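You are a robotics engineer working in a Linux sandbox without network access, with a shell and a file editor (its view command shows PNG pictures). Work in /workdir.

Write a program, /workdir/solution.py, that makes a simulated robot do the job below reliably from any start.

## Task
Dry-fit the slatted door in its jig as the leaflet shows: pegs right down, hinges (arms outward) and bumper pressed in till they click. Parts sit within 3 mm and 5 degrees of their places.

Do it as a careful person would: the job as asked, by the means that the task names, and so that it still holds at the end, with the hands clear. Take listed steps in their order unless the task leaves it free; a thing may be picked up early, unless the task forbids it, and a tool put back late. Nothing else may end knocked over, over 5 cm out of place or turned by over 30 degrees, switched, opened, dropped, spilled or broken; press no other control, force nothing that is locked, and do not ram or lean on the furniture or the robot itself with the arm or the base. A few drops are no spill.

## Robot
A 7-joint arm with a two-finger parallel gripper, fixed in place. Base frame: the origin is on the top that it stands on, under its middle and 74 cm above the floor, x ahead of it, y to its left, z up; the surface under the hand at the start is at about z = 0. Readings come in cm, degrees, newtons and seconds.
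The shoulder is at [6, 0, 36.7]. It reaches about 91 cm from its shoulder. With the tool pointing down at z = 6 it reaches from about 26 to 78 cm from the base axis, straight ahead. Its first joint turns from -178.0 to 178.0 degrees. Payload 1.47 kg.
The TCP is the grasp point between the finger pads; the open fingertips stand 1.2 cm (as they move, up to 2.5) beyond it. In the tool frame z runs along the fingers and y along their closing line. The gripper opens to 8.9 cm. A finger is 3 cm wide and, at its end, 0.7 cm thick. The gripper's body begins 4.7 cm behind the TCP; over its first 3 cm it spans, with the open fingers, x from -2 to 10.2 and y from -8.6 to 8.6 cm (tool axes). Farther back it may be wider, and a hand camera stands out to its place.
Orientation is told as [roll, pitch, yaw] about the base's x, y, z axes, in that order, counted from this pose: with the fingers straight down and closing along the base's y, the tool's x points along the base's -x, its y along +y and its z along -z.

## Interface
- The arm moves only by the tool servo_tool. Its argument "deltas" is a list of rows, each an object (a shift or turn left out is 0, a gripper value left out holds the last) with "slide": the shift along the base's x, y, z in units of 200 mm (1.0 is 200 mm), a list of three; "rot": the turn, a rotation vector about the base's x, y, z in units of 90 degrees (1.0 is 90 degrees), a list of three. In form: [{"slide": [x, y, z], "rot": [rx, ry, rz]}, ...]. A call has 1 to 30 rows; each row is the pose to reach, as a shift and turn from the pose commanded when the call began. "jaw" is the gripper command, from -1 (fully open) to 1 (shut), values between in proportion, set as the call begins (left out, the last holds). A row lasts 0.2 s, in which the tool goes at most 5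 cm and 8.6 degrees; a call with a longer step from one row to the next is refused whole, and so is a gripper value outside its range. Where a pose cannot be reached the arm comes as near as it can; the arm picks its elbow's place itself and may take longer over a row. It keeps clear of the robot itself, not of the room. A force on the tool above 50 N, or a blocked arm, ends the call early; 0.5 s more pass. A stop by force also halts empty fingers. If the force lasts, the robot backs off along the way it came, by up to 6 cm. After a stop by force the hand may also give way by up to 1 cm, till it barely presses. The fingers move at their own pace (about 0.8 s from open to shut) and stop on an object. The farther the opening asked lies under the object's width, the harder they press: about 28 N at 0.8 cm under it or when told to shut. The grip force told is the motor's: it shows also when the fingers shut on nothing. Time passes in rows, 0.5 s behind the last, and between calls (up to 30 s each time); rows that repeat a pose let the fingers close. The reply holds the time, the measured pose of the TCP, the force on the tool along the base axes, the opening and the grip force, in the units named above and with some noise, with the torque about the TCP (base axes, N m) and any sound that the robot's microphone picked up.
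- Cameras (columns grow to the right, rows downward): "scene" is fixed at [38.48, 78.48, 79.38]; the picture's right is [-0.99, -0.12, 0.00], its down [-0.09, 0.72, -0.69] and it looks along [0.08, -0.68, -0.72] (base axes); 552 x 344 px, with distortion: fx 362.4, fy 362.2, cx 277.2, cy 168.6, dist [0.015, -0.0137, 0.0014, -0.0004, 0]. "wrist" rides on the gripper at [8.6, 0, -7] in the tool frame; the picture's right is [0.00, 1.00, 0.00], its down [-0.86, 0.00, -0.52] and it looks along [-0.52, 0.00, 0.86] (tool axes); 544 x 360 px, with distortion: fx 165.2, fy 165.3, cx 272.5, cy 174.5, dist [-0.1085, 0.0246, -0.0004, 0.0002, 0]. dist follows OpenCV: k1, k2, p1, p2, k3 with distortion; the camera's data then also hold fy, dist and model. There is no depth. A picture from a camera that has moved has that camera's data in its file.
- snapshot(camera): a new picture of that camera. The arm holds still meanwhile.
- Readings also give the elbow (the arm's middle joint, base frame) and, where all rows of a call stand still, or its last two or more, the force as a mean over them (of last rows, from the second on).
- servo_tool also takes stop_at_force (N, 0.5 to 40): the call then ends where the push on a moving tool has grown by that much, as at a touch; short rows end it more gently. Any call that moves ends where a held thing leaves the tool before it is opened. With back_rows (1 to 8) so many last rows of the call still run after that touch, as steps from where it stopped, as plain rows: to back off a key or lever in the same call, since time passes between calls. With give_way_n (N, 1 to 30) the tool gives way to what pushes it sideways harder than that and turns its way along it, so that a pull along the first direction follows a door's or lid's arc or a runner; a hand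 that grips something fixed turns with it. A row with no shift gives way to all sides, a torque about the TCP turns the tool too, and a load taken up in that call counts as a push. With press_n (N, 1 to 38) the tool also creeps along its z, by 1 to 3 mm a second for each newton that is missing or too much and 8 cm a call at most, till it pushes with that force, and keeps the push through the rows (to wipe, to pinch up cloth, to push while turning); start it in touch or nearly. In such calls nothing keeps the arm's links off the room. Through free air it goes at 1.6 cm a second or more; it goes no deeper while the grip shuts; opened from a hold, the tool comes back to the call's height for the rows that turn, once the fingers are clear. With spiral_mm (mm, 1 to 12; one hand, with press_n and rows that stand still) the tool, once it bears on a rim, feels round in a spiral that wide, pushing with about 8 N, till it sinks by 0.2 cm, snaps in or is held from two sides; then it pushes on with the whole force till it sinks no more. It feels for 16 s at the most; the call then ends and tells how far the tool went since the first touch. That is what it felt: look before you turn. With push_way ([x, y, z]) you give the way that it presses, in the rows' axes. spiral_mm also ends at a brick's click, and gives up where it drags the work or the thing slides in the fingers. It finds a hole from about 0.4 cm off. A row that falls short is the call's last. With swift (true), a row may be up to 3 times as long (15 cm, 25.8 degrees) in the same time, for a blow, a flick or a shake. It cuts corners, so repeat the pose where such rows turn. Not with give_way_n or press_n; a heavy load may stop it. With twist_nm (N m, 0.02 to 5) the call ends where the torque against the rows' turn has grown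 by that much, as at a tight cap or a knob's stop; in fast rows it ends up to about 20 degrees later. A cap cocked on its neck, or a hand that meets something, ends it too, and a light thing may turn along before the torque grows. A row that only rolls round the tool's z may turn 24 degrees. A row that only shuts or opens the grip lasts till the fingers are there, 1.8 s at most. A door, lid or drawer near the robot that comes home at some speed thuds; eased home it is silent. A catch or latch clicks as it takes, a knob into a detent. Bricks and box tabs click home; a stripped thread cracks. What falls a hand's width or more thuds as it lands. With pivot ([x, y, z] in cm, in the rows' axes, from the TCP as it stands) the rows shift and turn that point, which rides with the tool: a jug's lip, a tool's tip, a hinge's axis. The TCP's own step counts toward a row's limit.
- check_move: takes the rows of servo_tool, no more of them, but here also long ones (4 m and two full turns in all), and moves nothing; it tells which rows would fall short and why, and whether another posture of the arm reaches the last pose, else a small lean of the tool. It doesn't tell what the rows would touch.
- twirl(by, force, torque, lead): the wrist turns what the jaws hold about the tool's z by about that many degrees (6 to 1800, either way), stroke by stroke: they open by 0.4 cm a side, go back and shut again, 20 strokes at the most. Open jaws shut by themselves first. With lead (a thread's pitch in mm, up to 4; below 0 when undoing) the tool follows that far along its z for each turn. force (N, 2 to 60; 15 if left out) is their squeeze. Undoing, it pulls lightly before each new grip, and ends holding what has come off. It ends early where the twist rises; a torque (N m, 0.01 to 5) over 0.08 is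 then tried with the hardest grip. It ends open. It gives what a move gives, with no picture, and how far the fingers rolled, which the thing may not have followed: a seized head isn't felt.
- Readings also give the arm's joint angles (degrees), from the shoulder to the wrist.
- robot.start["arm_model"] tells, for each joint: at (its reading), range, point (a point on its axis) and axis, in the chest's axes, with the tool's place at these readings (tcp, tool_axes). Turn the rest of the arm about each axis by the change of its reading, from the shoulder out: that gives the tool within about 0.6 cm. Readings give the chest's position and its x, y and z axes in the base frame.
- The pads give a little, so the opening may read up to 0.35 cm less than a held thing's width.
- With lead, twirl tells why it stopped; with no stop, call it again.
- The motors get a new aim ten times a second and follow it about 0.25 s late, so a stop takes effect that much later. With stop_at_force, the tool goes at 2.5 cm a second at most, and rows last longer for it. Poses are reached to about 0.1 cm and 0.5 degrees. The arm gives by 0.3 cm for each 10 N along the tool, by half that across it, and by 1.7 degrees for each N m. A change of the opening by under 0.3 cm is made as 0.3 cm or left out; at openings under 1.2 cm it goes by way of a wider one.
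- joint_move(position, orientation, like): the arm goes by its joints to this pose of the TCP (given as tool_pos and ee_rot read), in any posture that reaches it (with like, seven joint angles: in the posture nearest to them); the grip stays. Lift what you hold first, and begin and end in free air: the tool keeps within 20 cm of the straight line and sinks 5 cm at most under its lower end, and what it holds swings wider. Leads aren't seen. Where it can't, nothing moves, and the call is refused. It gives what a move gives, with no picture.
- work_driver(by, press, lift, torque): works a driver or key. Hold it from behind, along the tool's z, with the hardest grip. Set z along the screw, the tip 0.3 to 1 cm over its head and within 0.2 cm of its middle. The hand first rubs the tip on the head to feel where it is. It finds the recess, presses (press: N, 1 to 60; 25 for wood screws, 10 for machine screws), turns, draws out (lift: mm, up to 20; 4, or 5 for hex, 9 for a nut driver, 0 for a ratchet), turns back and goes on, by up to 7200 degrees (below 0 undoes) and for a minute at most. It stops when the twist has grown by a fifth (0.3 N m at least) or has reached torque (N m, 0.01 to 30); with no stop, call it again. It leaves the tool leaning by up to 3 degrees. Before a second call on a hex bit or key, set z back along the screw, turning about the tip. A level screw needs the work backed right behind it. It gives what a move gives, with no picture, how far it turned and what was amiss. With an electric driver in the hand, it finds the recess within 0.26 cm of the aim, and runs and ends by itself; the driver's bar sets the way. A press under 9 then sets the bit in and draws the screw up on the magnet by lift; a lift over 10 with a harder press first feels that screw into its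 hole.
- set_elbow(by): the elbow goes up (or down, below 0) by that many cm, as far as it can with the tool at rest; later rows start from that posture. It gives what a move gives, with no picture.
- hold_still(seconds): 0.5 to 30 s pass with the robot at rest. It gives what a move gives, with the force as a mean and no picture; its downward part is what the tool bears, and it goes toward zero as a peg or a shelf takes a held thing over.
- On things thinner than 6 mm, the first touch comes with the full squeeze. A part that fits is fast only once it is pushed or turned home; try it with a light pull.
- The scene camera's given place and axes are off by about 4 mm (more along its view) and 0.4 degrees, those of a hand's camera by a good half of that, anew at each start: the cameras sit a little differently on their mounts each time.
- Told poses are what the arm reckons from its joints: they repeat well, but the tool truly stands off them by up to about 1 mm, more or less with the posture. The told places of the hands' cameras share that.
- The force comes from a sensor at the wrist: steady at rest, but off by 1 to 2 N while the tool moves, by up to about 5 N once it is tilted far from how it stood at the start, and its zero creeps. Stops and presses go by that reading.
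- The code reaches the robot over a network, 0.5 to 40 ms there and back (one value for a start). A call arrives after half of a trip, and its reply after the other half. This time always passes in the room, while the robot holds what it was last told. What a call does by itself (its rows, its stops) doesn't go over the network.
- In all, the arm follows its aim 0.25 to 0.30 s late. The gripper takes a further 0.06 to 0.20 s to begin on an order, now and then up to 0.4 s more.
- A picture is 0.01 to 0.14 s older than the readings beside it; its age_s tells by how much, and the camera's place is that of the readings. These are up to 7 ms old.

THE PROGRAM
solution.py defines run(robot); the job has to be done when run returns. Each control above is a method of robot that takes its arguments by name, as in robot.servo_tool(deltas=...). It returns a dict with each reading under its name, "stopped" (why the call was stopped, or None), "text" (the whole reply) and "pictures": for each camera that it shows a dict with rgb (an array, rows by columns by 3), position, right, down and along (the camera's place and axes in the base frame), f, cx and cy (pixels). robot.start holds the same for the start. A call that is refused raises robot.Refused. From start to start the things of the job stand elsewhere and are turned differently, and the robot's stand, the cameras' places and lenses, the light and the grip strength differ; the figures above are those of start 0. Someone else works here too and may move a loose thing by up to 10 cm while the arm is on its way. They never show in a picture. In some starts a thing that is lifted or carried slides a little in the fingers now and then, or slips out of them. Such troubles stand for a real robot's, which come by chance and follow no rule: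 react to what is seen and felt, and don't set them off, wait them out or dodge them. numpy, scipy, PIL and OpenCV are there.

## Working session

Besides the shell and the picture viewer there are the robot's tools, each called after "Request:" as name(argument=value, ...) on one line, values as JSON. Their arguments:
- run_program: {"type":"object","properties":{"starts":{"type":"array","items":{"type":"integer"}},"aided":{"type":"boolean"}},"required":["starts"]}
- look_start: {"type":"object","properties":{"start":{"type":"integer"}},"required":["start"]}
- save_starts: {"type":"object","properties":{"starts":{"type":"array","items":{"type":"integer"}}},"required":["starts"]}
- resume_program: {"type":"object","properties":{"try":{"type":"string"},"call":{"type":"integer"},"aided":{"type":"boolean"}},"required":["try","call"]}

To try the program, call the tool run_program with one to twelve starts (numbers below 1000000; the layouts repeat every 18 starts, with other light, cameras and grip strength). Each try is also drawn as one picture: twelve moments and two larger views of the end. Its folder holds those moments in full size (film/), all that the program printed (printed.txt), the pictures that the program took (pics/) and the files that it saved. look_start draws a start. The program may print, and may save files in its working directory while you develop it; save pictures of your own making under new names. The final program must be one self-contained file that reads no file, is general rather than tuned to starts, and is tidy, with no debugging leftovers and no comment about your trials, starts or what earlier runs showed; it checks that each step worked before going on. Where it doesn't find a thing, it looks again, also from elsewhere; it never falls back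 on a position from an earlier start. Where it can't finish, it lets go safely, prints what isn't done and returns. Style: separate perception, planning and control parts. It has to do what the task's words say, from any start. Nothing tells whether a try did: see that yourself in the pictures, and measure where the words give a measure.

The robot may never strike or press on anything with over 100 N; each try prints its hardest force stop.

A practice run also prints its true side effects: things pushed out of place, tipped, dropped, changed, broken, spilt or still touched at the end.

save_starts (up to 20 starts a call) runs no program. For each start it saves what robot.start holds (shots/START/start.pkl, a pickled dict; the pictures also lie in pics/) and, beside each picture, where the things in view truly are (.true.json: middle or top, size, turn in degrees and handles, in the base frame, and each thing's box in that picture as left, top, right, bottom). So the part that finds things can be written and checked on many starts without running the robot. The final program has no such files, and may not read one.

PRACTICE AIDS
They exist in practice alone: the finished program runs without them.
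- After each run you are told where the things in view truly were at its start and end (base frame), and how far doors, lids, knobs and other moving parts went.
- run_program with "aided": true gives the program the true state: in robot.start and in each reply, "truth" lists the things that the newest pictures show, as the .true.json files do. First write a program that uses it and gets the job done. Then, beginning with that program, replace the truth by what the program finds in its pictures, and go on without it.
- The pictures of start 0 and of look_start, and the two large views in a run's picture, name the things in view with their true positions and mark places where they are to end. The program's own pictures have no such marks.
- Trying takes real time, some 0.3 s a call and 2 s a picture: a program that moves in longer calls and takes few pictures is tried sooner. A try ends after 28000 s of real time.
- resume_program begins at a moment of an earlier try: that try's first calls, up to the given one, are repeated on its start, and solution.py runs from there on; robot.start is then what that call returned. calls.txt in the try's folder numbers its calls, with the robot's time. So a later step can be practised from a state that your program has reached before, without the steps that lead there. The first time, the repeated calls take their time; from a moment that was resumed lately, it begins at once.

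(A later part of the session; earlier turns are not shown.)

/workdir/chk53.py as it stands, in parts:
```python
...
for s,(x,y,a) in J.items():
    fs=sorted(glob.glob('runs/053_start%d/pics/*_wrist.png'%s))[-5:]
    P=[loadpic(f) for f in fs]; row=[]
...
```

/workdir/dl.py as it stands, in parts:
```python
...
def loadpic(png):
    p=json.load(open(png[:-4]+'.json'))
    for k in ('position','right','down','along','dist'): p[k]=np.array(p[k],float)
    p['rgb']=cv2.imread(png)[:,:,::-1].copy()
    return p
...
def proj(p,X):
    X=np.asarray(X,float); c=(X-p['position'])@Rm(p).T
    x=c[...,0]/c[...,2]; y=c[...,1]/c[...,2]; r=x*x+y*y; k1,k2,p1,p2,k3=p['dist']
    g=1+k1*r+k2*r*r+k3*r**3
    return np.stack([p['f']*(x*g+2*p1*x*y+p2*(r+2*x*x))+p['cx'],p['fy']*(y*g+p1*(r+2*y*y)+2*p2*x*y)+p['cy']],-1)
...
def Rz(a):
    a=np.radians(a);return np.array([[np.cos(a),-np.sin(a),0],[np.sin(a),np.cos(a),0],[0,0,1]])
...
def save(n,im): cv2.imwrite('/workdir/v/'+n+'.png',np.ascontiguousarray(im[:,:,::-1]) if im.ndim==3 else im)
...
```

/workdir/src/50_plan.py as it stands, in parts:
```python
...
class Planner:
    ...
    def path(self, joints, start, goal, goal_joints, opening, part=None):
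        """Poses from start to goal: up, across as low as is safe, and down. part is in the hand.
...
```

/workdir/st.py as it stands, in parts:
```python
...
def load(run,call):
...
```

View /workdir/v/a.png

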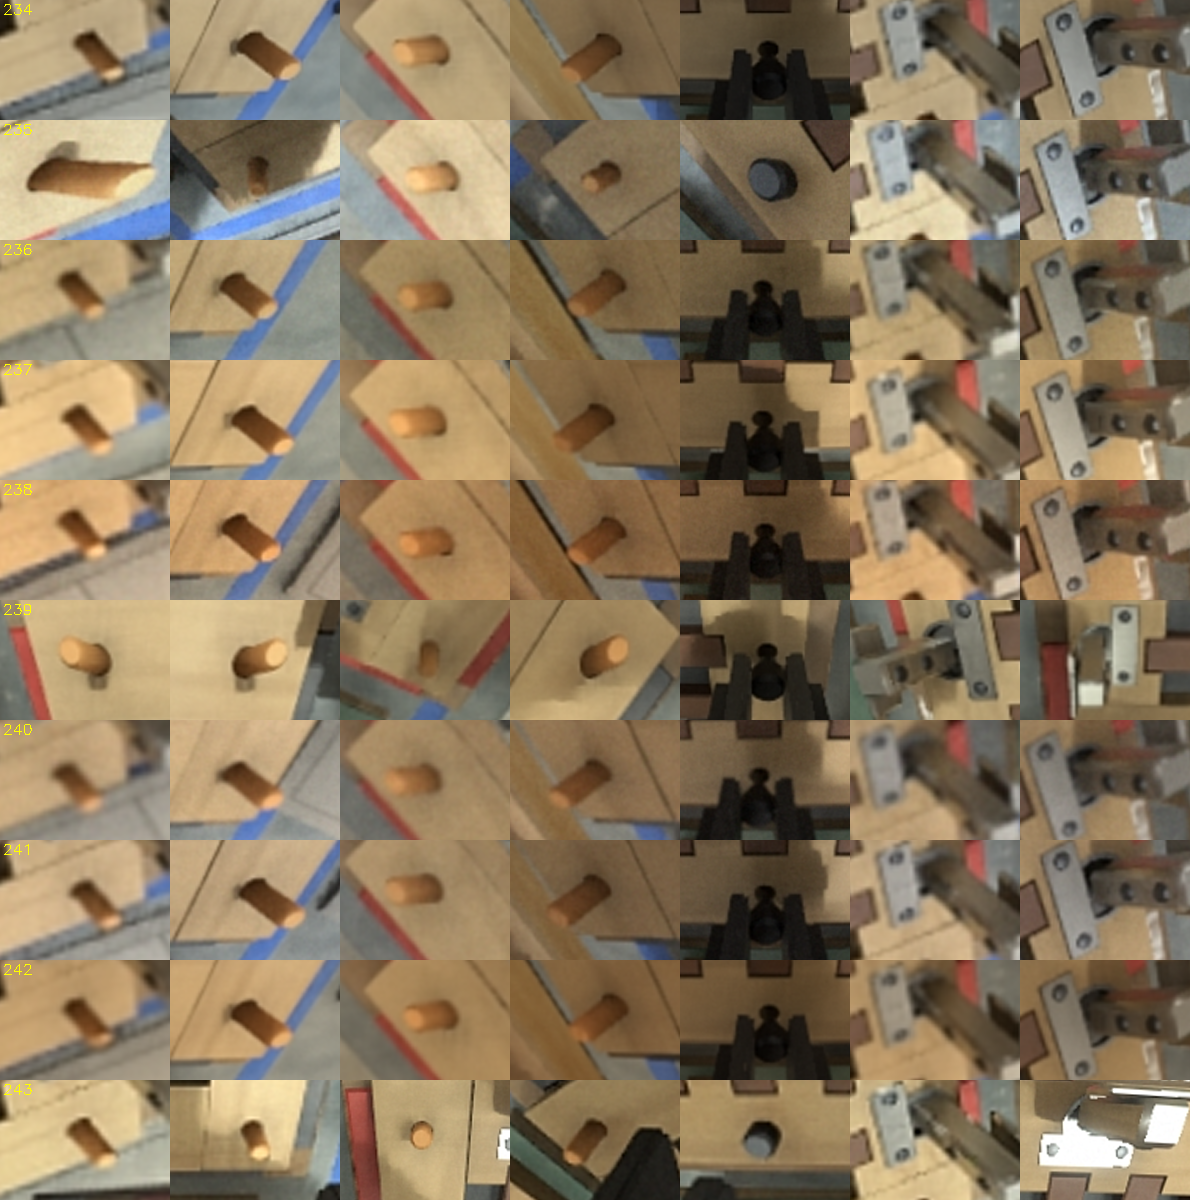

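```bash
cd /workdir; grep -n -E "^(PEG|BUMPER|PEGS|BUMPERS) ?=|def peg|def bumper" -A4 solution.py | head -50; grep -n "Seat(" -B1 -A2 solution.py | head -40; sed -n 1,40p st.py; grep -n "def refit" -A22 solution.py; grep -n "def review" -A22 solution.py
```

```text
298:PEG = Shape(rounds=[(0, 0, 0.47, -1.8, 1.8)], paint=[("beech", np.outer(np.linspace(-0.3, 1.6, 6), Z))],
299-            twins=[turn(X, 180)], step=0.15)
300-HINGE = Shape([(0.48, 1.83, -2.28, 2.28, 0.02, 0.2), (-1.05, 0.18, -0.62, 0.62, 0.1, 5.03),
301-               (-1.42, -1.2, -1.54, 1.54, 2.78, 4.42)], [(0, 0, 1.2, -0.95, 0.12)],
302-              circles=[((1.13, y, 0.24), Z, 0.31) for y in (-1.73, 1.73)]
--
306:BUMPER = Shape(rounds=[(0, 0, 0.78, 0.02, 0.98), (0, 0, 0.44, -0.86, 0.02)],
307-               paint=[("black", np.concatenate([patch(-0.3, 0.3, -0.3, 0.3, z, 0.3) for z in (0.35, 0.7)]
308-                                               + [patch(-0.1, 0.1, -0.1, 0.1, z, 0.2) for z in (-0.65, -0.5, -0.35)]))],
309-               step=0.12)
310-SLAT_BOARD = Shape([(-13, 13, -16, 16, 0, 1.2), (-12, 4, -6, -3, 1.2, 2.5), (-11, 12, -14.5, -8.5, 1.2, 2.5)],
--
870:PEGS = Kind("peg", PEG, 4, SLAT_SIDE, [UPRIGHT, turn(Y, 90)], 12, 0.28, 1.8,
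871-            [shift(x, -4.5, 3.0) for x in (-10, -6, -2, 2)])
872-HINGES = Kind("hinge", HINGE, 2, SLAT_SIDE,
873-              [UPRIGHT] + [lying(HINGE, roll, (-0.2, 0, 1.8)) for roll in range(0, 360, 30)], 10, 0.36, 0.95,
874-              [shift(x, -11.5, 2.5) for x in (-7.5, 1.5)])
875:BUMPERS = Kind("bumper", BUMPER, 1, SLAT_SIDE, [turn(Y, tilt) for tilt in (0, 63, 90, 180)], 20, 0.3, 0.9,
876-               [shift(9, -11.5, 2.5)])
877-KINDS = (HINGE_STILES, BUMPER_STILES, RAILS, SLATS, PEGS, HINGES, BUMPERS)
878-STILES = (HINGE_STILES, BUMPER_STILES)
879-LOOKALIKES = {HINGE_STILES: BUMPER_STILE, BUMPER_STILES: HINGE_STILE}
944-    """The seats in the leaflet's order."""
945:    left = Seat(HINGE_STILES, shift(-9.5, 0, 2.9))
946:    right = Seat(BUMPER_STILES, shift(9.5, 0, 2.9) @ HALF_TURN)
947:    rails = {y: Seat(RAILS, shift(0, y, 2.9), [(left, (-9.5, y, 2.9)), (right, (9.5, y, 2.9))])
948-             for y in (13.75, -13.75)}
949:    pegs = [Seat(PEGS, shift(x, y, 3.8), [(stile, (x, y, 2.9)), (rails[y], (x, y, 3.8))])
950-            for y in rails for x, stile in ((-9.5, left), (9.5, right))]
951:    slats = [Seat(SLATS, shift(0, y, 3.18), [(left, (-7.5, y, 3.8)), (right, (7.5, y, 3.8))]) for y in SLAT_ROWS]
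952:    hinges = [Seat(HINGES, shift(-10.2, y, 3.8), [(left, (-10.2, y + end, 3.8)) for end in (-1, 1)])
953-              for y in (7.8, -7.8)]
954:    bumper = Seat(BUMPERS, shift(10.1, 0, 3.8), [(right, (10.1, 0, 3.8))])
955-    return [left, right, *rails.values(), *pegs, *slats, *hinges, bumper]
956-
from dv import *
def log(*a): print(*a)
def brief(bench, parts): return ' '.join('%.2f(%.1f,%.1f,%.1f T%.0f)' % (c.score, *apply(inverse(bench.jig.pose), c.middle), lean(c.pose[:3, 2])) for c in parts)
def picmap(run):
    calls=[l.split() for l in open(run+'/calls.txt')]
    snaps=[int(c[0]) for c in calls if len(c)>3 and c[3]=='snapshot']
    files=sorted((f for f in glob.glob(run+'/pics/*.png') if not os.path.basename(f).startswith('000')),key=lambda f:int(os.path.basename(f).split('_')[0]))
    return dict(zip(snaps[-len(files):],files))
def load(run,call):
    run=glob.glob('/workdir/runs/%s*'%run)[0]; pm=picmap(run)
    s=pickle.load(open(run+'/s%04d.pkl'%call,'rb'))
    m=Mount(); m.pose,m.grey=s['mount'],s['grey']
    b=Bench(); b.jig=Body(JIG,s['jig']); b.origin=s['jig']; b.boards=[Body(SLAT_BOARD if k else FRAME_BOARD,p) for k,p in s['boards']]
    K={k.name:k for k in KINDS}
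    for n,p,seat,lev in s['parts']:
        q=Part(K[n],p); q.is_level=lev; b.parts.append(q)
        if seat is not None: q.seat=b.seats[seat]; q.seat.part=q
    focus=[next((q for q in b.parts if np.allclose(q.pose,p)),None) or Part(K[n],p) for n,p in s['focus']]
    V=[]
    for v in s['views']:
        off=next(k for k in (0,sum(1 for l in open(run+'/log.txt') if 'no swing' in l and int(l.split()[0])<=v['call'])) if all(u['call']-k in pm for u in s['views']))
        w=View(loadpic(pm[v['call']-off]),m,v['tool'],v['opening']); w.drift=v['drift']; V.append(w)
    return b,V,focus
def rel(b,p): return ps(inverse(b.jig.pose)@(p.pose if hasattr(p,'pose') else p))
def view_at(run,call,b,mountfrom,opening):
    run=glob.glob('/workdir/runs/%s*'%run)[0]; pm=picmap(run)
    s=pickle.load(open(run+'/s%04d.pkl'%mountfrom,'rb')); m=Mount(); m.pose,m.grey=s['mount'],s['grey']
    off=sum(1 for l in open(run+'/log.txt') if 'no swing' in l and int(l.split()[0])<=call)
    v=mkview(pm[call if call in pm else call-off],m,opening); register(v,b.landmarks,b.bodies); return v
1083:    def refit(self, part, views, belief=spread(0.3, 0.3, 5, 5)):
1084-        """Follows a known part into new views. Returns whether they show it."""
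1085-        before = part.pose
1086-        fit(part, views, FLAT if part.is_level else belief, (4, 3, 2), self.bodies)
1087-        part.score = self.rate(part, views)
1088-        if part.score < 0.9 * part.kind.trust:
1089-            part.pose = before
1090-        return part.pose is not before
1091-
1092-    def jig_support(self, views):
1093-        """How well the views bear out the jig together with the door in it."""
1094-        bodies = [self.jig, *self.door]
1095-        weights = [sum(len(view.outline(body, self.bodies)[0]) for view in views) + 1e-3 for body in bodies]
1096-        return np.average([support(body, views, self.bodies) for body in bodies], weights=weights)
1097-
1098-    def follow_jig(self, views):
1099-        """Sets the jig, and the parts in it, to where the views show it."""
1100-        def put(pose):
1101-            carry([self.jig, *(part for part in self.parts if part.seat)], pose)
1102-
1103-        def settle(pose):
1104-            put(pose)
1105-            fit(self.jig, views, spread(1.5, 1e-4, 1e-4, 4), (5, 3, 2), self.bodies,
2050:    def review(self):
2051-        """Looks the jig over, in case it has been shifted. Returns the views."""
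2052-        views = self.tour(JIG_TOP, self.arm.view)
2053-        self.bench.follow_jig(views)
2054-        return views
2055-
2056-    def survey_again(self):
2057-        """Forgets all that is loose and finds it afresh."""
2058-        self.review()
2059-        self._find_parts(self._tour_boards())
2060-
2061-    def _tour_boards(self):
2062-        """Goes over both sides of the jig, forgets the loose parts and finds the boards. Returns each side's views."""
2063-        toured = {side: self.tour(side, self.arm.view) for side in (SLAT_SIDE, FRAME_SIDE)}
2064-        self.bench.parts = [part for part in self.bench.parts if part.seat]
2065-        for shape, side in ((SLAT_BOARD, SLAT_SIDE), (FRAME_BOARD, FRAME_SIDE)):
2066-            self.find_board(shape, toured[side])
2067-        return toured
2068-
2069-    def find_board(self, shape, views):
2070-        bench, x = self.bench, 30 if shape is SLAT_BOARD else -32
2071-        board = find_fixture(shape, views, bench.origin, (x - 11, x + 11, -11, 11), np.arange(-12, 13, 2),
2072-                             others=[bench.jig, *bench.parts])
```

```bash
cd /workdir; cat > chk53b.py <<'E'
from dl import *
J={234:(48.8,7.8,135),235:(52.3,4.2,135),236:(52.3,11.3,135),237:(48.8,14.8,135),238:(52.3,11.3,135),239:(30,-24,90),240:(55.9,7.8,135),241:(48.8,7.8,135),242:(52.3,4.2,135),243:(55.9,7.8,135)}
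# expected outlines of seated parts: (x, y, radius, z of the wood, z of the top)
L=[(-9.5,13.75,.47,3.9,5.7),(9.5,13.75,.47,3.9,5.7),(-9.5,-13.75,.47,3.9,5.7),(9.5,-13.75,.47,3.9,5.7),(10.1,0,.78,3.9,4.88)]
t=np.linspace(0,2*np.pi,25); rows=[]
for s,(x,y,a) in J.items():
    run='runs/053_start%d'%s
    calls=[l.split() for l in open(run+'/calls.txt')]
    fs=sorted(glob.glob(run+'/pics/*_wrist.png'),key=lambda f:int(os.path.basename(f).split('_')[0]))[-3:]
    P=[loadpic(f) for f in fs]; row=[]
    for (lx,ly,r,z0,z1),rank in [(l,0) for l in L]+[(L[4],1),(L[0],1)]:
        W=Rz(a)@np.array([lx,ly,(z0+z1)/2])+[x,y,0]; C=[]
        for p in P:
            d=W-p['position']
            if d@p['along']<=0.5*np.linalg.norm(d): continue
            u,v=proj(p,W)
            if 15<u<529 and 15<v<250: C.append((np.linalg.norm(d),p,u,v))
        C.sort(key=lambda c:c[0])
        if len(C)<=rank: row.append(np.zeros((120,170,3),np.uint8)); continue
        d,p,u,v=C[rank]; k=170/(2*3.2*p['f']/d)
        im=cv2.warpAffine(p['rgb'],np.array([[k,0,85-k*u],[0,k,60-k*v]]),(170,120),flags=cv2.INTER_CUBIC)
        for z,col in ((z0,(0,200,255)),(z1,(0,255,0))):
            q=proj(p,np.c_[W[0]+r*np.cos(t),W[1]+r*np.sin(t),0*t+z]); q=(q-[u,v])*k+[85,60]
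            for pt in q[::2]: cv2.circle(im,tuple(int(round(c)) for c in pt),1,col,-1)
        row.append(im)
    r=np.hstack(row).copy(); cv2.putText(r,str(s),(2,14),0,.5,(255,255,0),1); rows.append(r)
save('a',np.vstack(rows))
E
python3 chk53b.py
```

```text
(no output)
```

View /workdir/v/a.png

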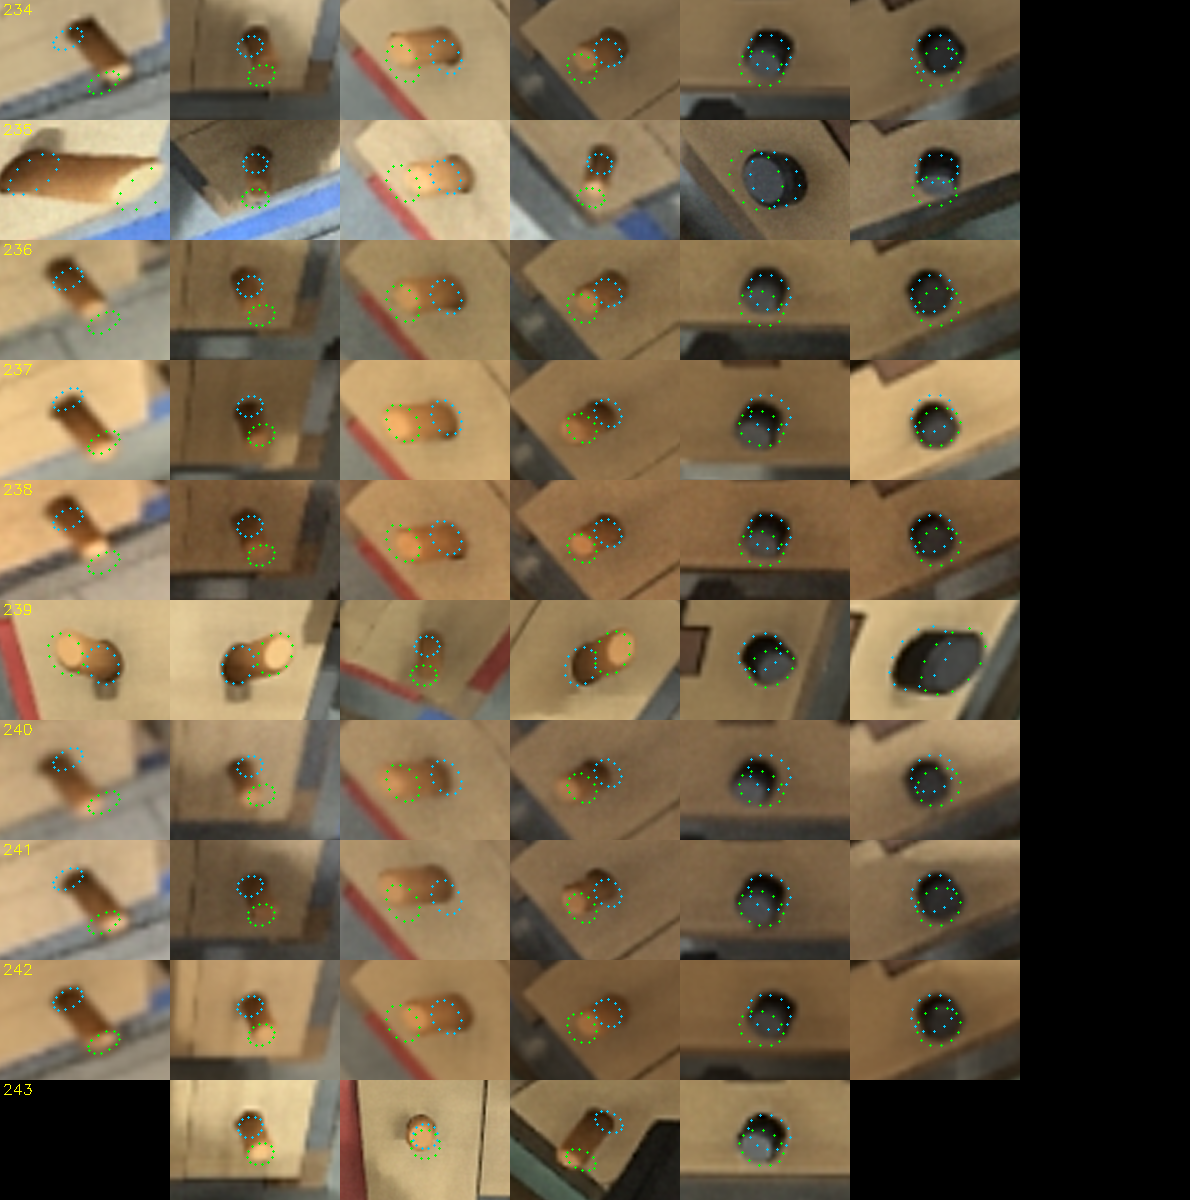

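```bash
cd /workdir; cat > chk53c.py <<'E'
from dl import *
import sys
def sheet(s,cols=12,w=136,h=90):
    run='runs/053_start%d'%s
    fs=sorted(glob.glob(run+'/pics/*.png'),key=lambda f:int(os.path.basename(f).split('_')[0]))[2:]
    ims=[]
    for f in fs:
        im=cv2.resize(cv2.imread(f)[:,:,::-1],(w,h),interpolation=cv2.INTER_AREA).copy(); cv2.putText(im,os.path.basename(f).split('_')[0],(2,10),0,.35,(255,255,0),1); ims.append(im)
    ims+= [np.zeros_like(ims[0])]*(-len(ims)%cols)
    return np.vstack([np.hstack(ims[i:i+cols]) for i in range(0,len(ims),cols)])
J={234:(48.8,7.8,135),235:(52.3,4.2,135),236:(52.3,11.3,135),237:(48.8,14.8,135),238:(52.3,11.3,135),239:(30,-24,90),240:(55.9,7.8,135),241:(48.8,7.8,135),242:(52.3,4.2,135),243:(55.9,7.8,135)}
for s,(x,y,a) in J.items():
    run='runs/053_start%d'%s
    fs=sorted(glob.glob(run+'/pics/*.json'),key=lambda f:int(os.path.basename(f).split('_')[0]))[2:]
    out=[]
    for f in fs[13:]:
        p=json.load(open(f)); n=os.path.basename(f).split('_')[0]
        if 'scene' in f: out.append(n+':S'); continue
        o=np.array(p['position']); d=np.array(p['along']); q=o+d*((3-o[2])/d[2]); q=Rz(-a)@(q-[x,y,0])
        out.append('%s:%.0f,%.0f'%(n,q[0],q[1]))
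    print(s,len(fs),' '.join(out)); print()
E
python3 chk53c.py
```

```text
234 83 052:-29,0 058:-28,0 067:-10,3 070:-9,2 078:-10,-0 089:-20,-1 099:9,-3 102:9,-2 110:9,0 120:-36,1 128:-2,14 131:-2,14 139:-3,13 142:-2,13 152:-0,14 160:8,8 164:4,-3 167:8,-7 179:-24,9 182:-20,2 187:-32,4 195:-3,-14 198:-2,-14 205:-0,-14 214:20,-5 223:-8,14 229:-8,14 250:24,-5 259:8,14 277:28,-5 287:-8,-14 307:32,-5 315:7,-14 335:20,6 342:2,-8 345:2,-8 355:-0,-8 363:-9,8 366:-4,-3 369:-8,-7 374:25,6 382:2,-4 385:2,-4 393:-0,-4 401:30,6 409:2,0 413:1,-0 421:-0,0 429:-9,8 432:-4,-3 436:-8,-7 440:35,6 449:2,4 452:2,4 460:-0,4 468:40,6 476:2,8 480:1,8 488:-0,8 496:22,-10 505:-11,8 512:-11,10 531:31,-10 540:-11,-7 547:-11,-5 565:39,-12 573:9,-0 592:8,8 595:4,-3 598:8,-7

235 83 058:-32,6 064:-29,1 073:-10,3 076:-10,2 086:-9,0 095:-0,-1 100:-8,-14 105:-10,-11 111:-21,-0 120:9,-3 123:9,-2 131:9,0 141:-36,5 151:4,14 154:3,14 162:1,14 179:-25,13 182:-29,21 186:-33,9 194:-3,-14 197:-2,-14 205:-0,-14 213:21,-6 222:-8,14 240:25,-5 249:7,14 266:29,-5 276:-8,-14 295:33,-5 303:7,-14 323:20,5 331:2,-8 334:2,-8 341:-0,-8 350:25,6 357:2,-4 360:2,-4 367:-0,-4 372:-0,2 380:30,6 388:2,0 392:2,0 399:-0,0 407:35,6 416:2,4 419:2,4 427:-0,4 435:-9,8 438:-4,-3 442:-8,-7 447:40,6 458:9,13 461:9,18 466:21,8 473:2,8 476:2,8 483:-0,8 492:22,-11 500:-11,8 507:-11,10 526:31,-10 534:-11,-7 542:-11,-5 562:40,-12 569:9,-0 587:8,8 590:4,-3 593:8,-7 597:5,5 600:8,11

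236 107 051:-29,0 057:-28,0 066:-10,3 069:-10,2 077:-10,0 088:-20,-1 098:9,-3 101:9,-2 109:9,0 119:-36,3 128:-0,14 131:0,14 140:2,14 149:9,8 152:4,-3 155:8,-7 167:-26,12 170:-30,20 175:-33,7 185:2,-14 188:2,-14 197:0,-14 206:-9,8 209:-4,-3 212:-8,-7 218:20,-4 227:-8,14 245:24,-5 254:7,14 271:28,-5 280:-8,-14 301:32,-5 311:7,-14 331:20,6 338:-2,-8 342:-2,-8 350:0,-8 358:25,6 366:-2,-4 369:-2,-4 376:0,-4 385:30,6 393:2,0 396:2,0 404:-0,0 413:35,6 421:-2,4 424:-2,4 432:0,4 440:40,6 444:40,15 447:31,16 452:37,-0 460:2,8 463:2,8 470:0,8 479:13,-16 482:15,-12 485:23,-25 489:31,-10 498:-11,8 506:-11,10 523:16,-17 539:-26,-8 550:-25,4 554:-31,4 558:-28,-8 562:-24,-3 569:-11,-8 576:-11,-10 594:24,-1 597:23,-5 600:22,-3 603:31,-17 606:33,-8 609:29,-3 613:35,-22 616:34,-17 619:44,-16 623:39,-23 630:37,-1 639:37,7 643:42,8 647:43,-4 653:37,2 663:33,5 672:42,-1 675:45,3 678:35,10 682:37,2 689:9,0 709:8,8 712:4,-3 715:8,-7

237 106 054:-37,5 060:-29,1 073:-29,-9 077:-19,-8 082:-29,2 091:-9,3 094:-9,2 102:-9,0 112:-21,0 123:-21,10 127:-30,10 132:-21,0 141:10,-2 144:10,-2 152:10,0 161:-36,3 169:-2,14 172:-2,14 181:0,14 189:9,8 193:4,-3 196:8,-7 207:-31,14 210:-34,22 215:-39,9 223:-2,-14 226:-2,-14 235:-0,-13 243:9,8 247:4,-2 250:8,-7 254:21,-4 264:-8,14 283:24,-4 292:8,14 310:29,-4 319:-8,-14 340:33,-5 350:7,-14 370:20,6 377:2,-8 380:2,-8 388:-0,-8 396:25,7 405:2,-4 408:2,-4 415:-0,-4 423:30,7 435:14,14 438:24,18 442:21,4 450:2,0 453:2,0 460:-0,-0 468:35,7 477:2,4 480:2,4 487:-0,4 495:40,7 504:2,8 507:2,8 514:-0,8 519:0,2 528:31,-10 536:-11,8 543:-11,11 561:28,15 564:29,16 567:22,-3 570:32,-17 573:33,-8 576:29,-3 580:12,-23 583:9,-18 586:18,-12 590:20,-21 601:34,3 612:42,9 615:39,14 618:29,8 624:35,4 634:35,-1 645:34,-0 649:40,-3 652:45,8 656:38,4 664:-11,-8 672:-11,-10 704:39,-11 712:9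,0 730:9,8 733:4,-3 736:8,-7

238 113 054:-29,0 059:-28,-0 068:-9,2 071:-9,2 079:-9,-0 090:-20,-1 100:10,-3 103:10,-2 111:10,-0 120:-36,4 130:4,14 133:4,14 142:2,14 151:-8,8 154:-4,-3 157:-8,-7 169:-21,10 172:-16,2 177:-29,5 184:-2,-14 188:-2,-14 195:0,-14 204:21,-5 213:-8,14 231:24,-5 240:7,14 257:28,-5 266:-8,-14 287:32,-5 296:7,-14 316:19,5 324:-2,-8 327:-1,-9 335:0,-8 344:9,8 347:4,-3 350:8,-7 354:25,6 362:2,-4 365:2,-4 373:-0,-4 381:30,6 390:2,-0 393:2,-0 400:-0,-0 409:35,6 418:2,4 421:2,4 429:-0,4 438:-9,8 441:-4,-3 444:-8,-7 449:40,6 458:2,8 461:2,8 468:-0,8 476:31,-10 485:-11,8 492:-11,10 510:28,14 513:29,16 516:22,-3 519:13,-17 522:30,-17 526:33,-20 530:22,-23 534:18,-26 537:12,-17 543:23,-19 553:-25,-7 564:-21,3 567:-16,-1 570:-19,-9 576:-23,-1 584:-11,-8 591:-11,-10 608:32,-2 612:35,-8 616:25,-16 619:29,-21 622:39,-8 625:43,-3 628:45,-16 633:46,-21 636:35,-22 640:40,-17 648:33,2 657:42,2 661:43,-4 664:32,-4 671:37,2 680:33,5 689:42,-1 693:39,-6 696:29,-1 702:37,2 709:9,-0 726:9,8 729:4,-3 732:8,-7

239 115 057:-32,6 064:-28,3 073:-9,3 076:-9,2 084:-9,-0 093:-20,2 103:10,2 106:10,2 114:10,-0 124:-36,4 132:-2,14 135:-2,14 144:-0,14 153:7,4 157:7,-6 160:5,-10 166:-44,3 174:-2,-14 177:-2,-14 186:0,-14 194:7,4 198:7,-6 201:5,-10 205:20,-5 214:-8,14 231:25,-4 240:7,14 256:28,-5 266:-8,-14 272:-8,-14 290:32,-5 299:7,-14 316:20,6 323:1,-8 326:1,-8 335:-1,-8 343:-9,8 346:-4,-3 349:-9,8 354:25,6 361:1,-4 364:1,-4 371:-1,-4 380:30,6 387:1,-0 390:1,-0 398:-1,-0 407:35,6 415:1,4 418:1,4 426:-1,4 435:40,6 442:49,16 445:48,7 449:40,6 457:1,8 461:1,8 468:-1,8 477:31,-10 485:-11,8 492:-11,10 507:40,2 510:39,-0 513:28,-7 517:29,-7 520:29,-14 523:26,-12 527:16,-23 530:12,-21 534:17,-11 539:18,-16 551:-30,0 562:-19,0 565:-19,-6 569:-32,-6 575:-26,-1 582:-11,-8 589:-11,-11 609:37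,-3 613:35,-8 616:31,-13 619:31,-11 622:39,-8 625:43,-3 628:45,-16 635:46,-22 638:35,-22 643:40,-17 652:-27,14 661:-22,6 664:-23,3 668:-33,9 674:-25,10 685:-21,14 694:-28,6 698:-33,9 701:-27,19 706:-25,11 715:10,1 734:0,-1 738:-7,-14 742:-10,-12

240 84 051:-26,5 056:-28,-1 065:-9,-3 068:-9,-2 076:-9,-0 086:-20,-1 096:10,-3 099:10,-2 107:10,-0 116:-36,5 126:1,14 129:2,14 138:4,14 154:-22,14 158:-26,21 162:-29,9 170:-2,-14 173:-2,-14 183:0,-14 192:9,8 195:4,-3 199:8,-7 203:20,-5 212:-8,14 231:24,-4 240:7,14 246:7,14 263:28,-5 273:-8,-14 295:32,-4 303:7,-14 322:20,7 330:2,-8 333:2,-8 340:-0,-8 349:25,7 353:25,16 356:17,16 361:19,8 368:2,-4 371:2,-4 378:-0,-4 387:30,6 394:-2,-0 397:-1,0 405:0,-0 413:35,6 421:2,4 424:2,4 432:-0,4 440:-8,8 443:-4,-3 447:-8,-7 452:40,7 460:2,8 463:2,8 473:-0,8 481:-8,8 484:-4,-3 487:-8,-7 492:22,-10 501:-11,8 508:-11,10 528:31,-10 536:-11,-7 543:-11,-5 561:39,-12 568:9,0 588:9,8 591:4,-3 594:8,-7

241 101 052:-29,0 058:-29,2 067:-9,3 070:-9,2 078:-9,-0 089:-21,1 099:10,-2 102:10,-2 110:10,0 120:-37,3 128:-2,14 131:-2,14 140:0,14 149:9,8 152:4,-3 156:8,-7 162:-44,8 171:1,-14 174:2,-14 182:4,-14 191:21,-5 200:-8,14 218:24,-5 227:7,14 233:7,14 249:28,-5 259:-8,-14 281:33,-5 289:7,-14 296:7,-14 315:20,7 322:2,-8 325:2,-8 334:-0,-8 342:-8,8 345:-4,-3 349:-8,-7 354:25,7 362:2,-4 365:2,-4 373:-0,-4 381:30,7 389:-2,-0 392:-2,-0 399:0,-0 408:35,7 416:2,4 419:2,4 427:-0,4 436:40,7 445:2,8 448:2,8 456:-0,8 464:22,-10 473:-11,8 479:-11,8 486:-11,8 494:22,-12 505:-0,17 508:-7,-6 511:-8,-7 514:16,-15 518:21,-21 521:32,-13 526:22,-10 534:-11,9 541:-11,11 559:31,-10 567:-11,-7 574:-11,-5 592:35,-14 595:30,-13 598:38,-25 603:35,-21 614:-24,-4 625:-28,4 628:-24,7 631:-18,-2 636:-25,-1 646:-27,-4 657:-23,4 660:-28,7 664:-34,-2 668:-26,-0 676:9,0 696:9,8 699:4,-3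 702:8,-7

242 85 058:-32,7 064:-28,2 073:-9,3 076:-9,2 085:-10,0 096:-20,1 100:-20,10 104:-12,10 109:-26,2 121:-10,11 125:-2,4 130:-20,-0 139:10,-5 142:10,-4 150:10,-2 159:-36,3 169:6,14 172:6,14 180:4,14 197:-21,11 200:-16,4 204:-29,6 212:-2,-14 215:-2,-14 224:-2,-14 227:-2,-14 234:0,-14 243:9,8 246:4,-3 249:8,-7 254:20,-4 262:-8,14 280:25,-4 289:7,14 306:28,-4 317:-8,-14 338:32,-5 346:7,-14 367:20,7 375:2,-8 378:2,-8 385:-0,-8 393:25,7 401:2,-4 404:2,-4 411:-0,-4 420:30,7 428:2,0 431:2,0 440:-0,0 448:-8,8 451:-4,-3 454:-8,-7 458:35,7 467:2,4 470:2,4 477:-0,4 485:40,7 495:2,8 498:2,8 505:-0,8 513:22,-10 522:-11,8 529:-11,11 545:31,-10 554:-11,-7 562:-11,-5 576:39,-11 584:9,0 602:9,8 605:4,-3 608:8,-7

243 110 051:-26,5 056:-28,-1 067:-28,8 071:-36,9 076:-27,4 085:-4,2 088:-4,2 097:-6,2 107:-20,-1 117:10,-2 120:10,-2 128:10,0 137:-36,5 146:1,14 149:2,14 158:4,14 167:9,8 170:4,-3 173:10,8 185:-22,14 188:-26,21 193:-30,9 201:-2,-14 204:-2,-14 213:0,-14 221:9,8 225:4,-3 228:9,8 232:21,-5 241:-8,14 259:24,-4 268:7,14 285:28,-4 296:-8,-14 318:32,-4 327:7,-14 346:25,7 353:2,-8 356:2,-8 364:-0,-8 372:30,7 380:2,-4 383:2,-4 390:-0,-4 398:35,7 407:2,0 410:2,0 418:-0,0 427:-8,8 430:-4,-3 433:-8,-7 438:40,7 447:2,4 450:2,4 457:-0,4 465:19,6 468:36,-8 473:25,-16 476:29,-21 479:39,-20 482:43,-3 486:20,7 494:2,8 497:2,8 505:-0,8 513:-8,8 516:-4,-3 519:-8,-7 523:16,-20 527:18,-25 530:28,-20 533:38,-15 536:36,-10 540:26,-15 546:18,-17 555:24,7 567:21,6 571:25,0 574:35,7 578:27,8 586:-11,7 593:-11,5 626:35,-18 636:52,-9 647:43,2 650:46,8 653:34,14 657:39,6 666:-11,-8 673:-11,-10 691:39,-11 699:9,0 718:9,8 721:4,-3 724:9,8 727:-3,-14 730:-1,-11
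```

```bash
cd /workdir; cat > chk53d.py <<'E'
from dl import *
S=[(241,[464,473,479,486,494,526,534]),(241,[592,603,614,625,636,646,668]),(242,[96,100,109,121,125,130,139]),(237,[54,60,73,82,112,123,132]),(243,[51,56,67,71,76,85,97]),(235,[86,95,100,105,111,367,372]),(237,[423,435,442,450,514,519,528]),(239,[435,442,449,609,652,674,706]),(236,[440,444,452,594,630,653,682]),(238,[608,616,640,648,671,680,702])]
rows=[]
for s,ns in S:
    row=[]
    for n in ns:
        im=cv2.resize(cv2.imread('runs/053_start%d/pics/%03d_wrist.png'%(s,n))[:,:,::-1],(272,180),interpolation=cv2.INTER_AREA).copy()
        cv2.putText(im,'%d/%d'%(s,n),(2,14),0,.5,(255,255,0),1); row.append(im)
    rows.append(np.hstack(row))
save('a',np.vstack(rows[:5])); save('b',np.vstack(rows[5:]))
E
python3 chk53d.py
```

```text
(no output)
```

View /workdir/v/a.png

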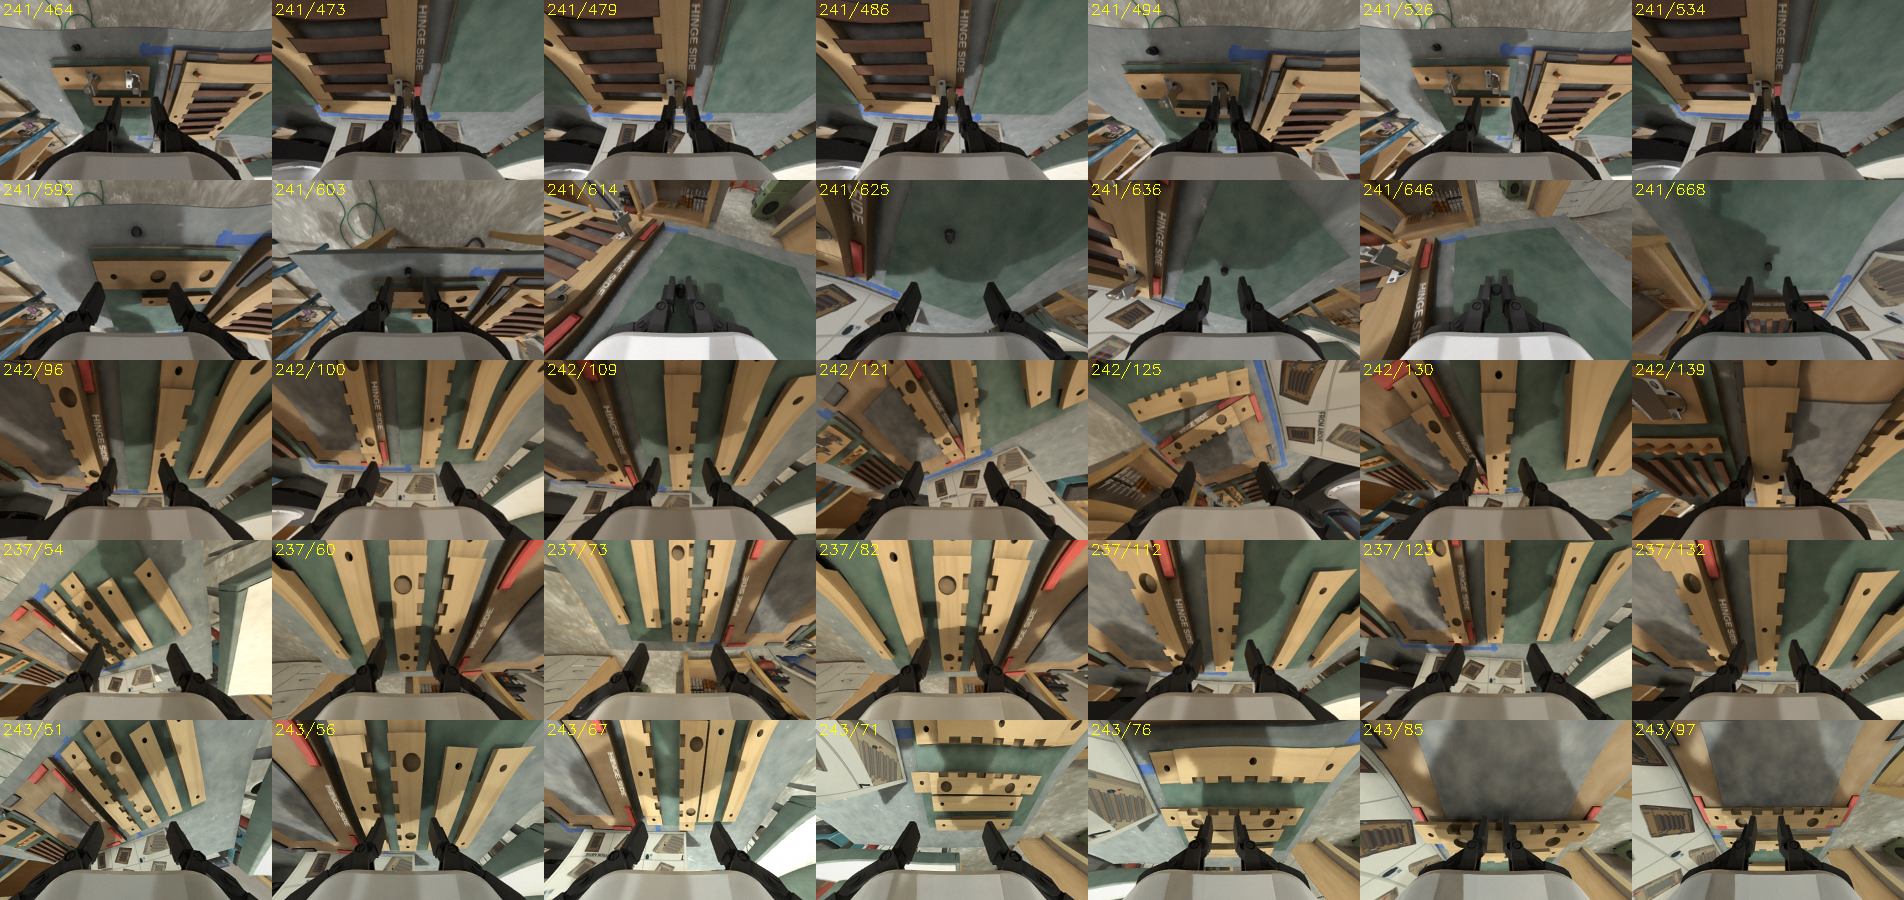

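View /workdir/v/b.png

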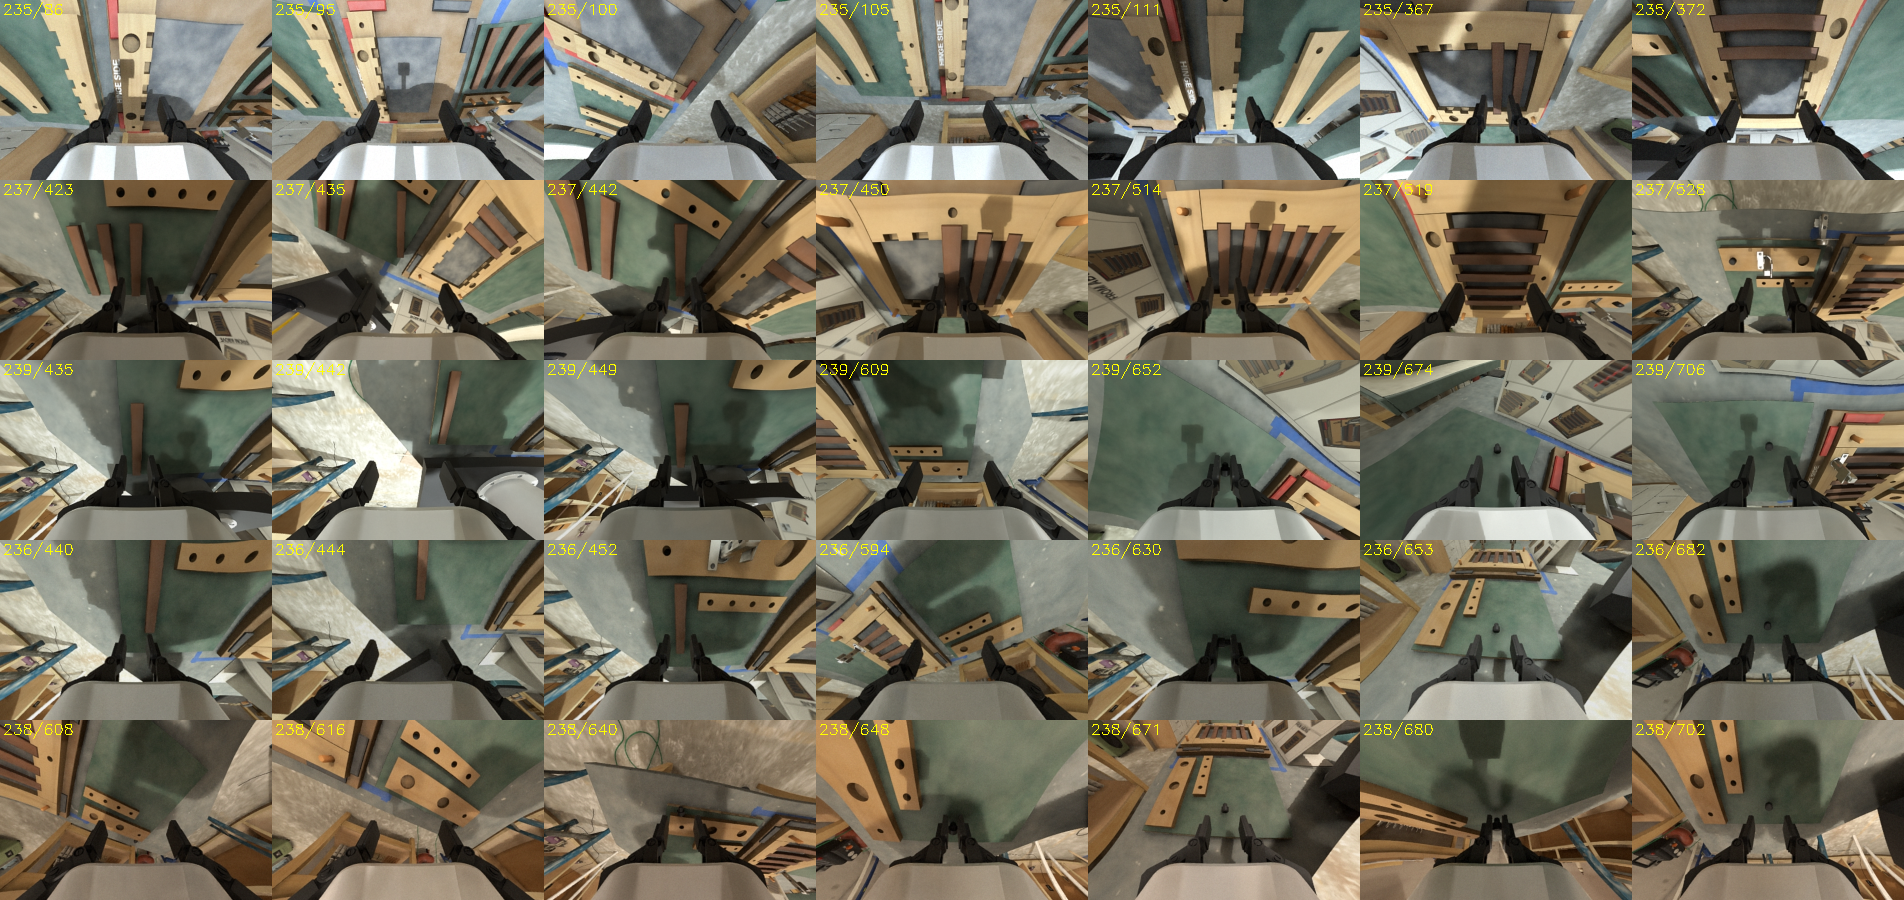

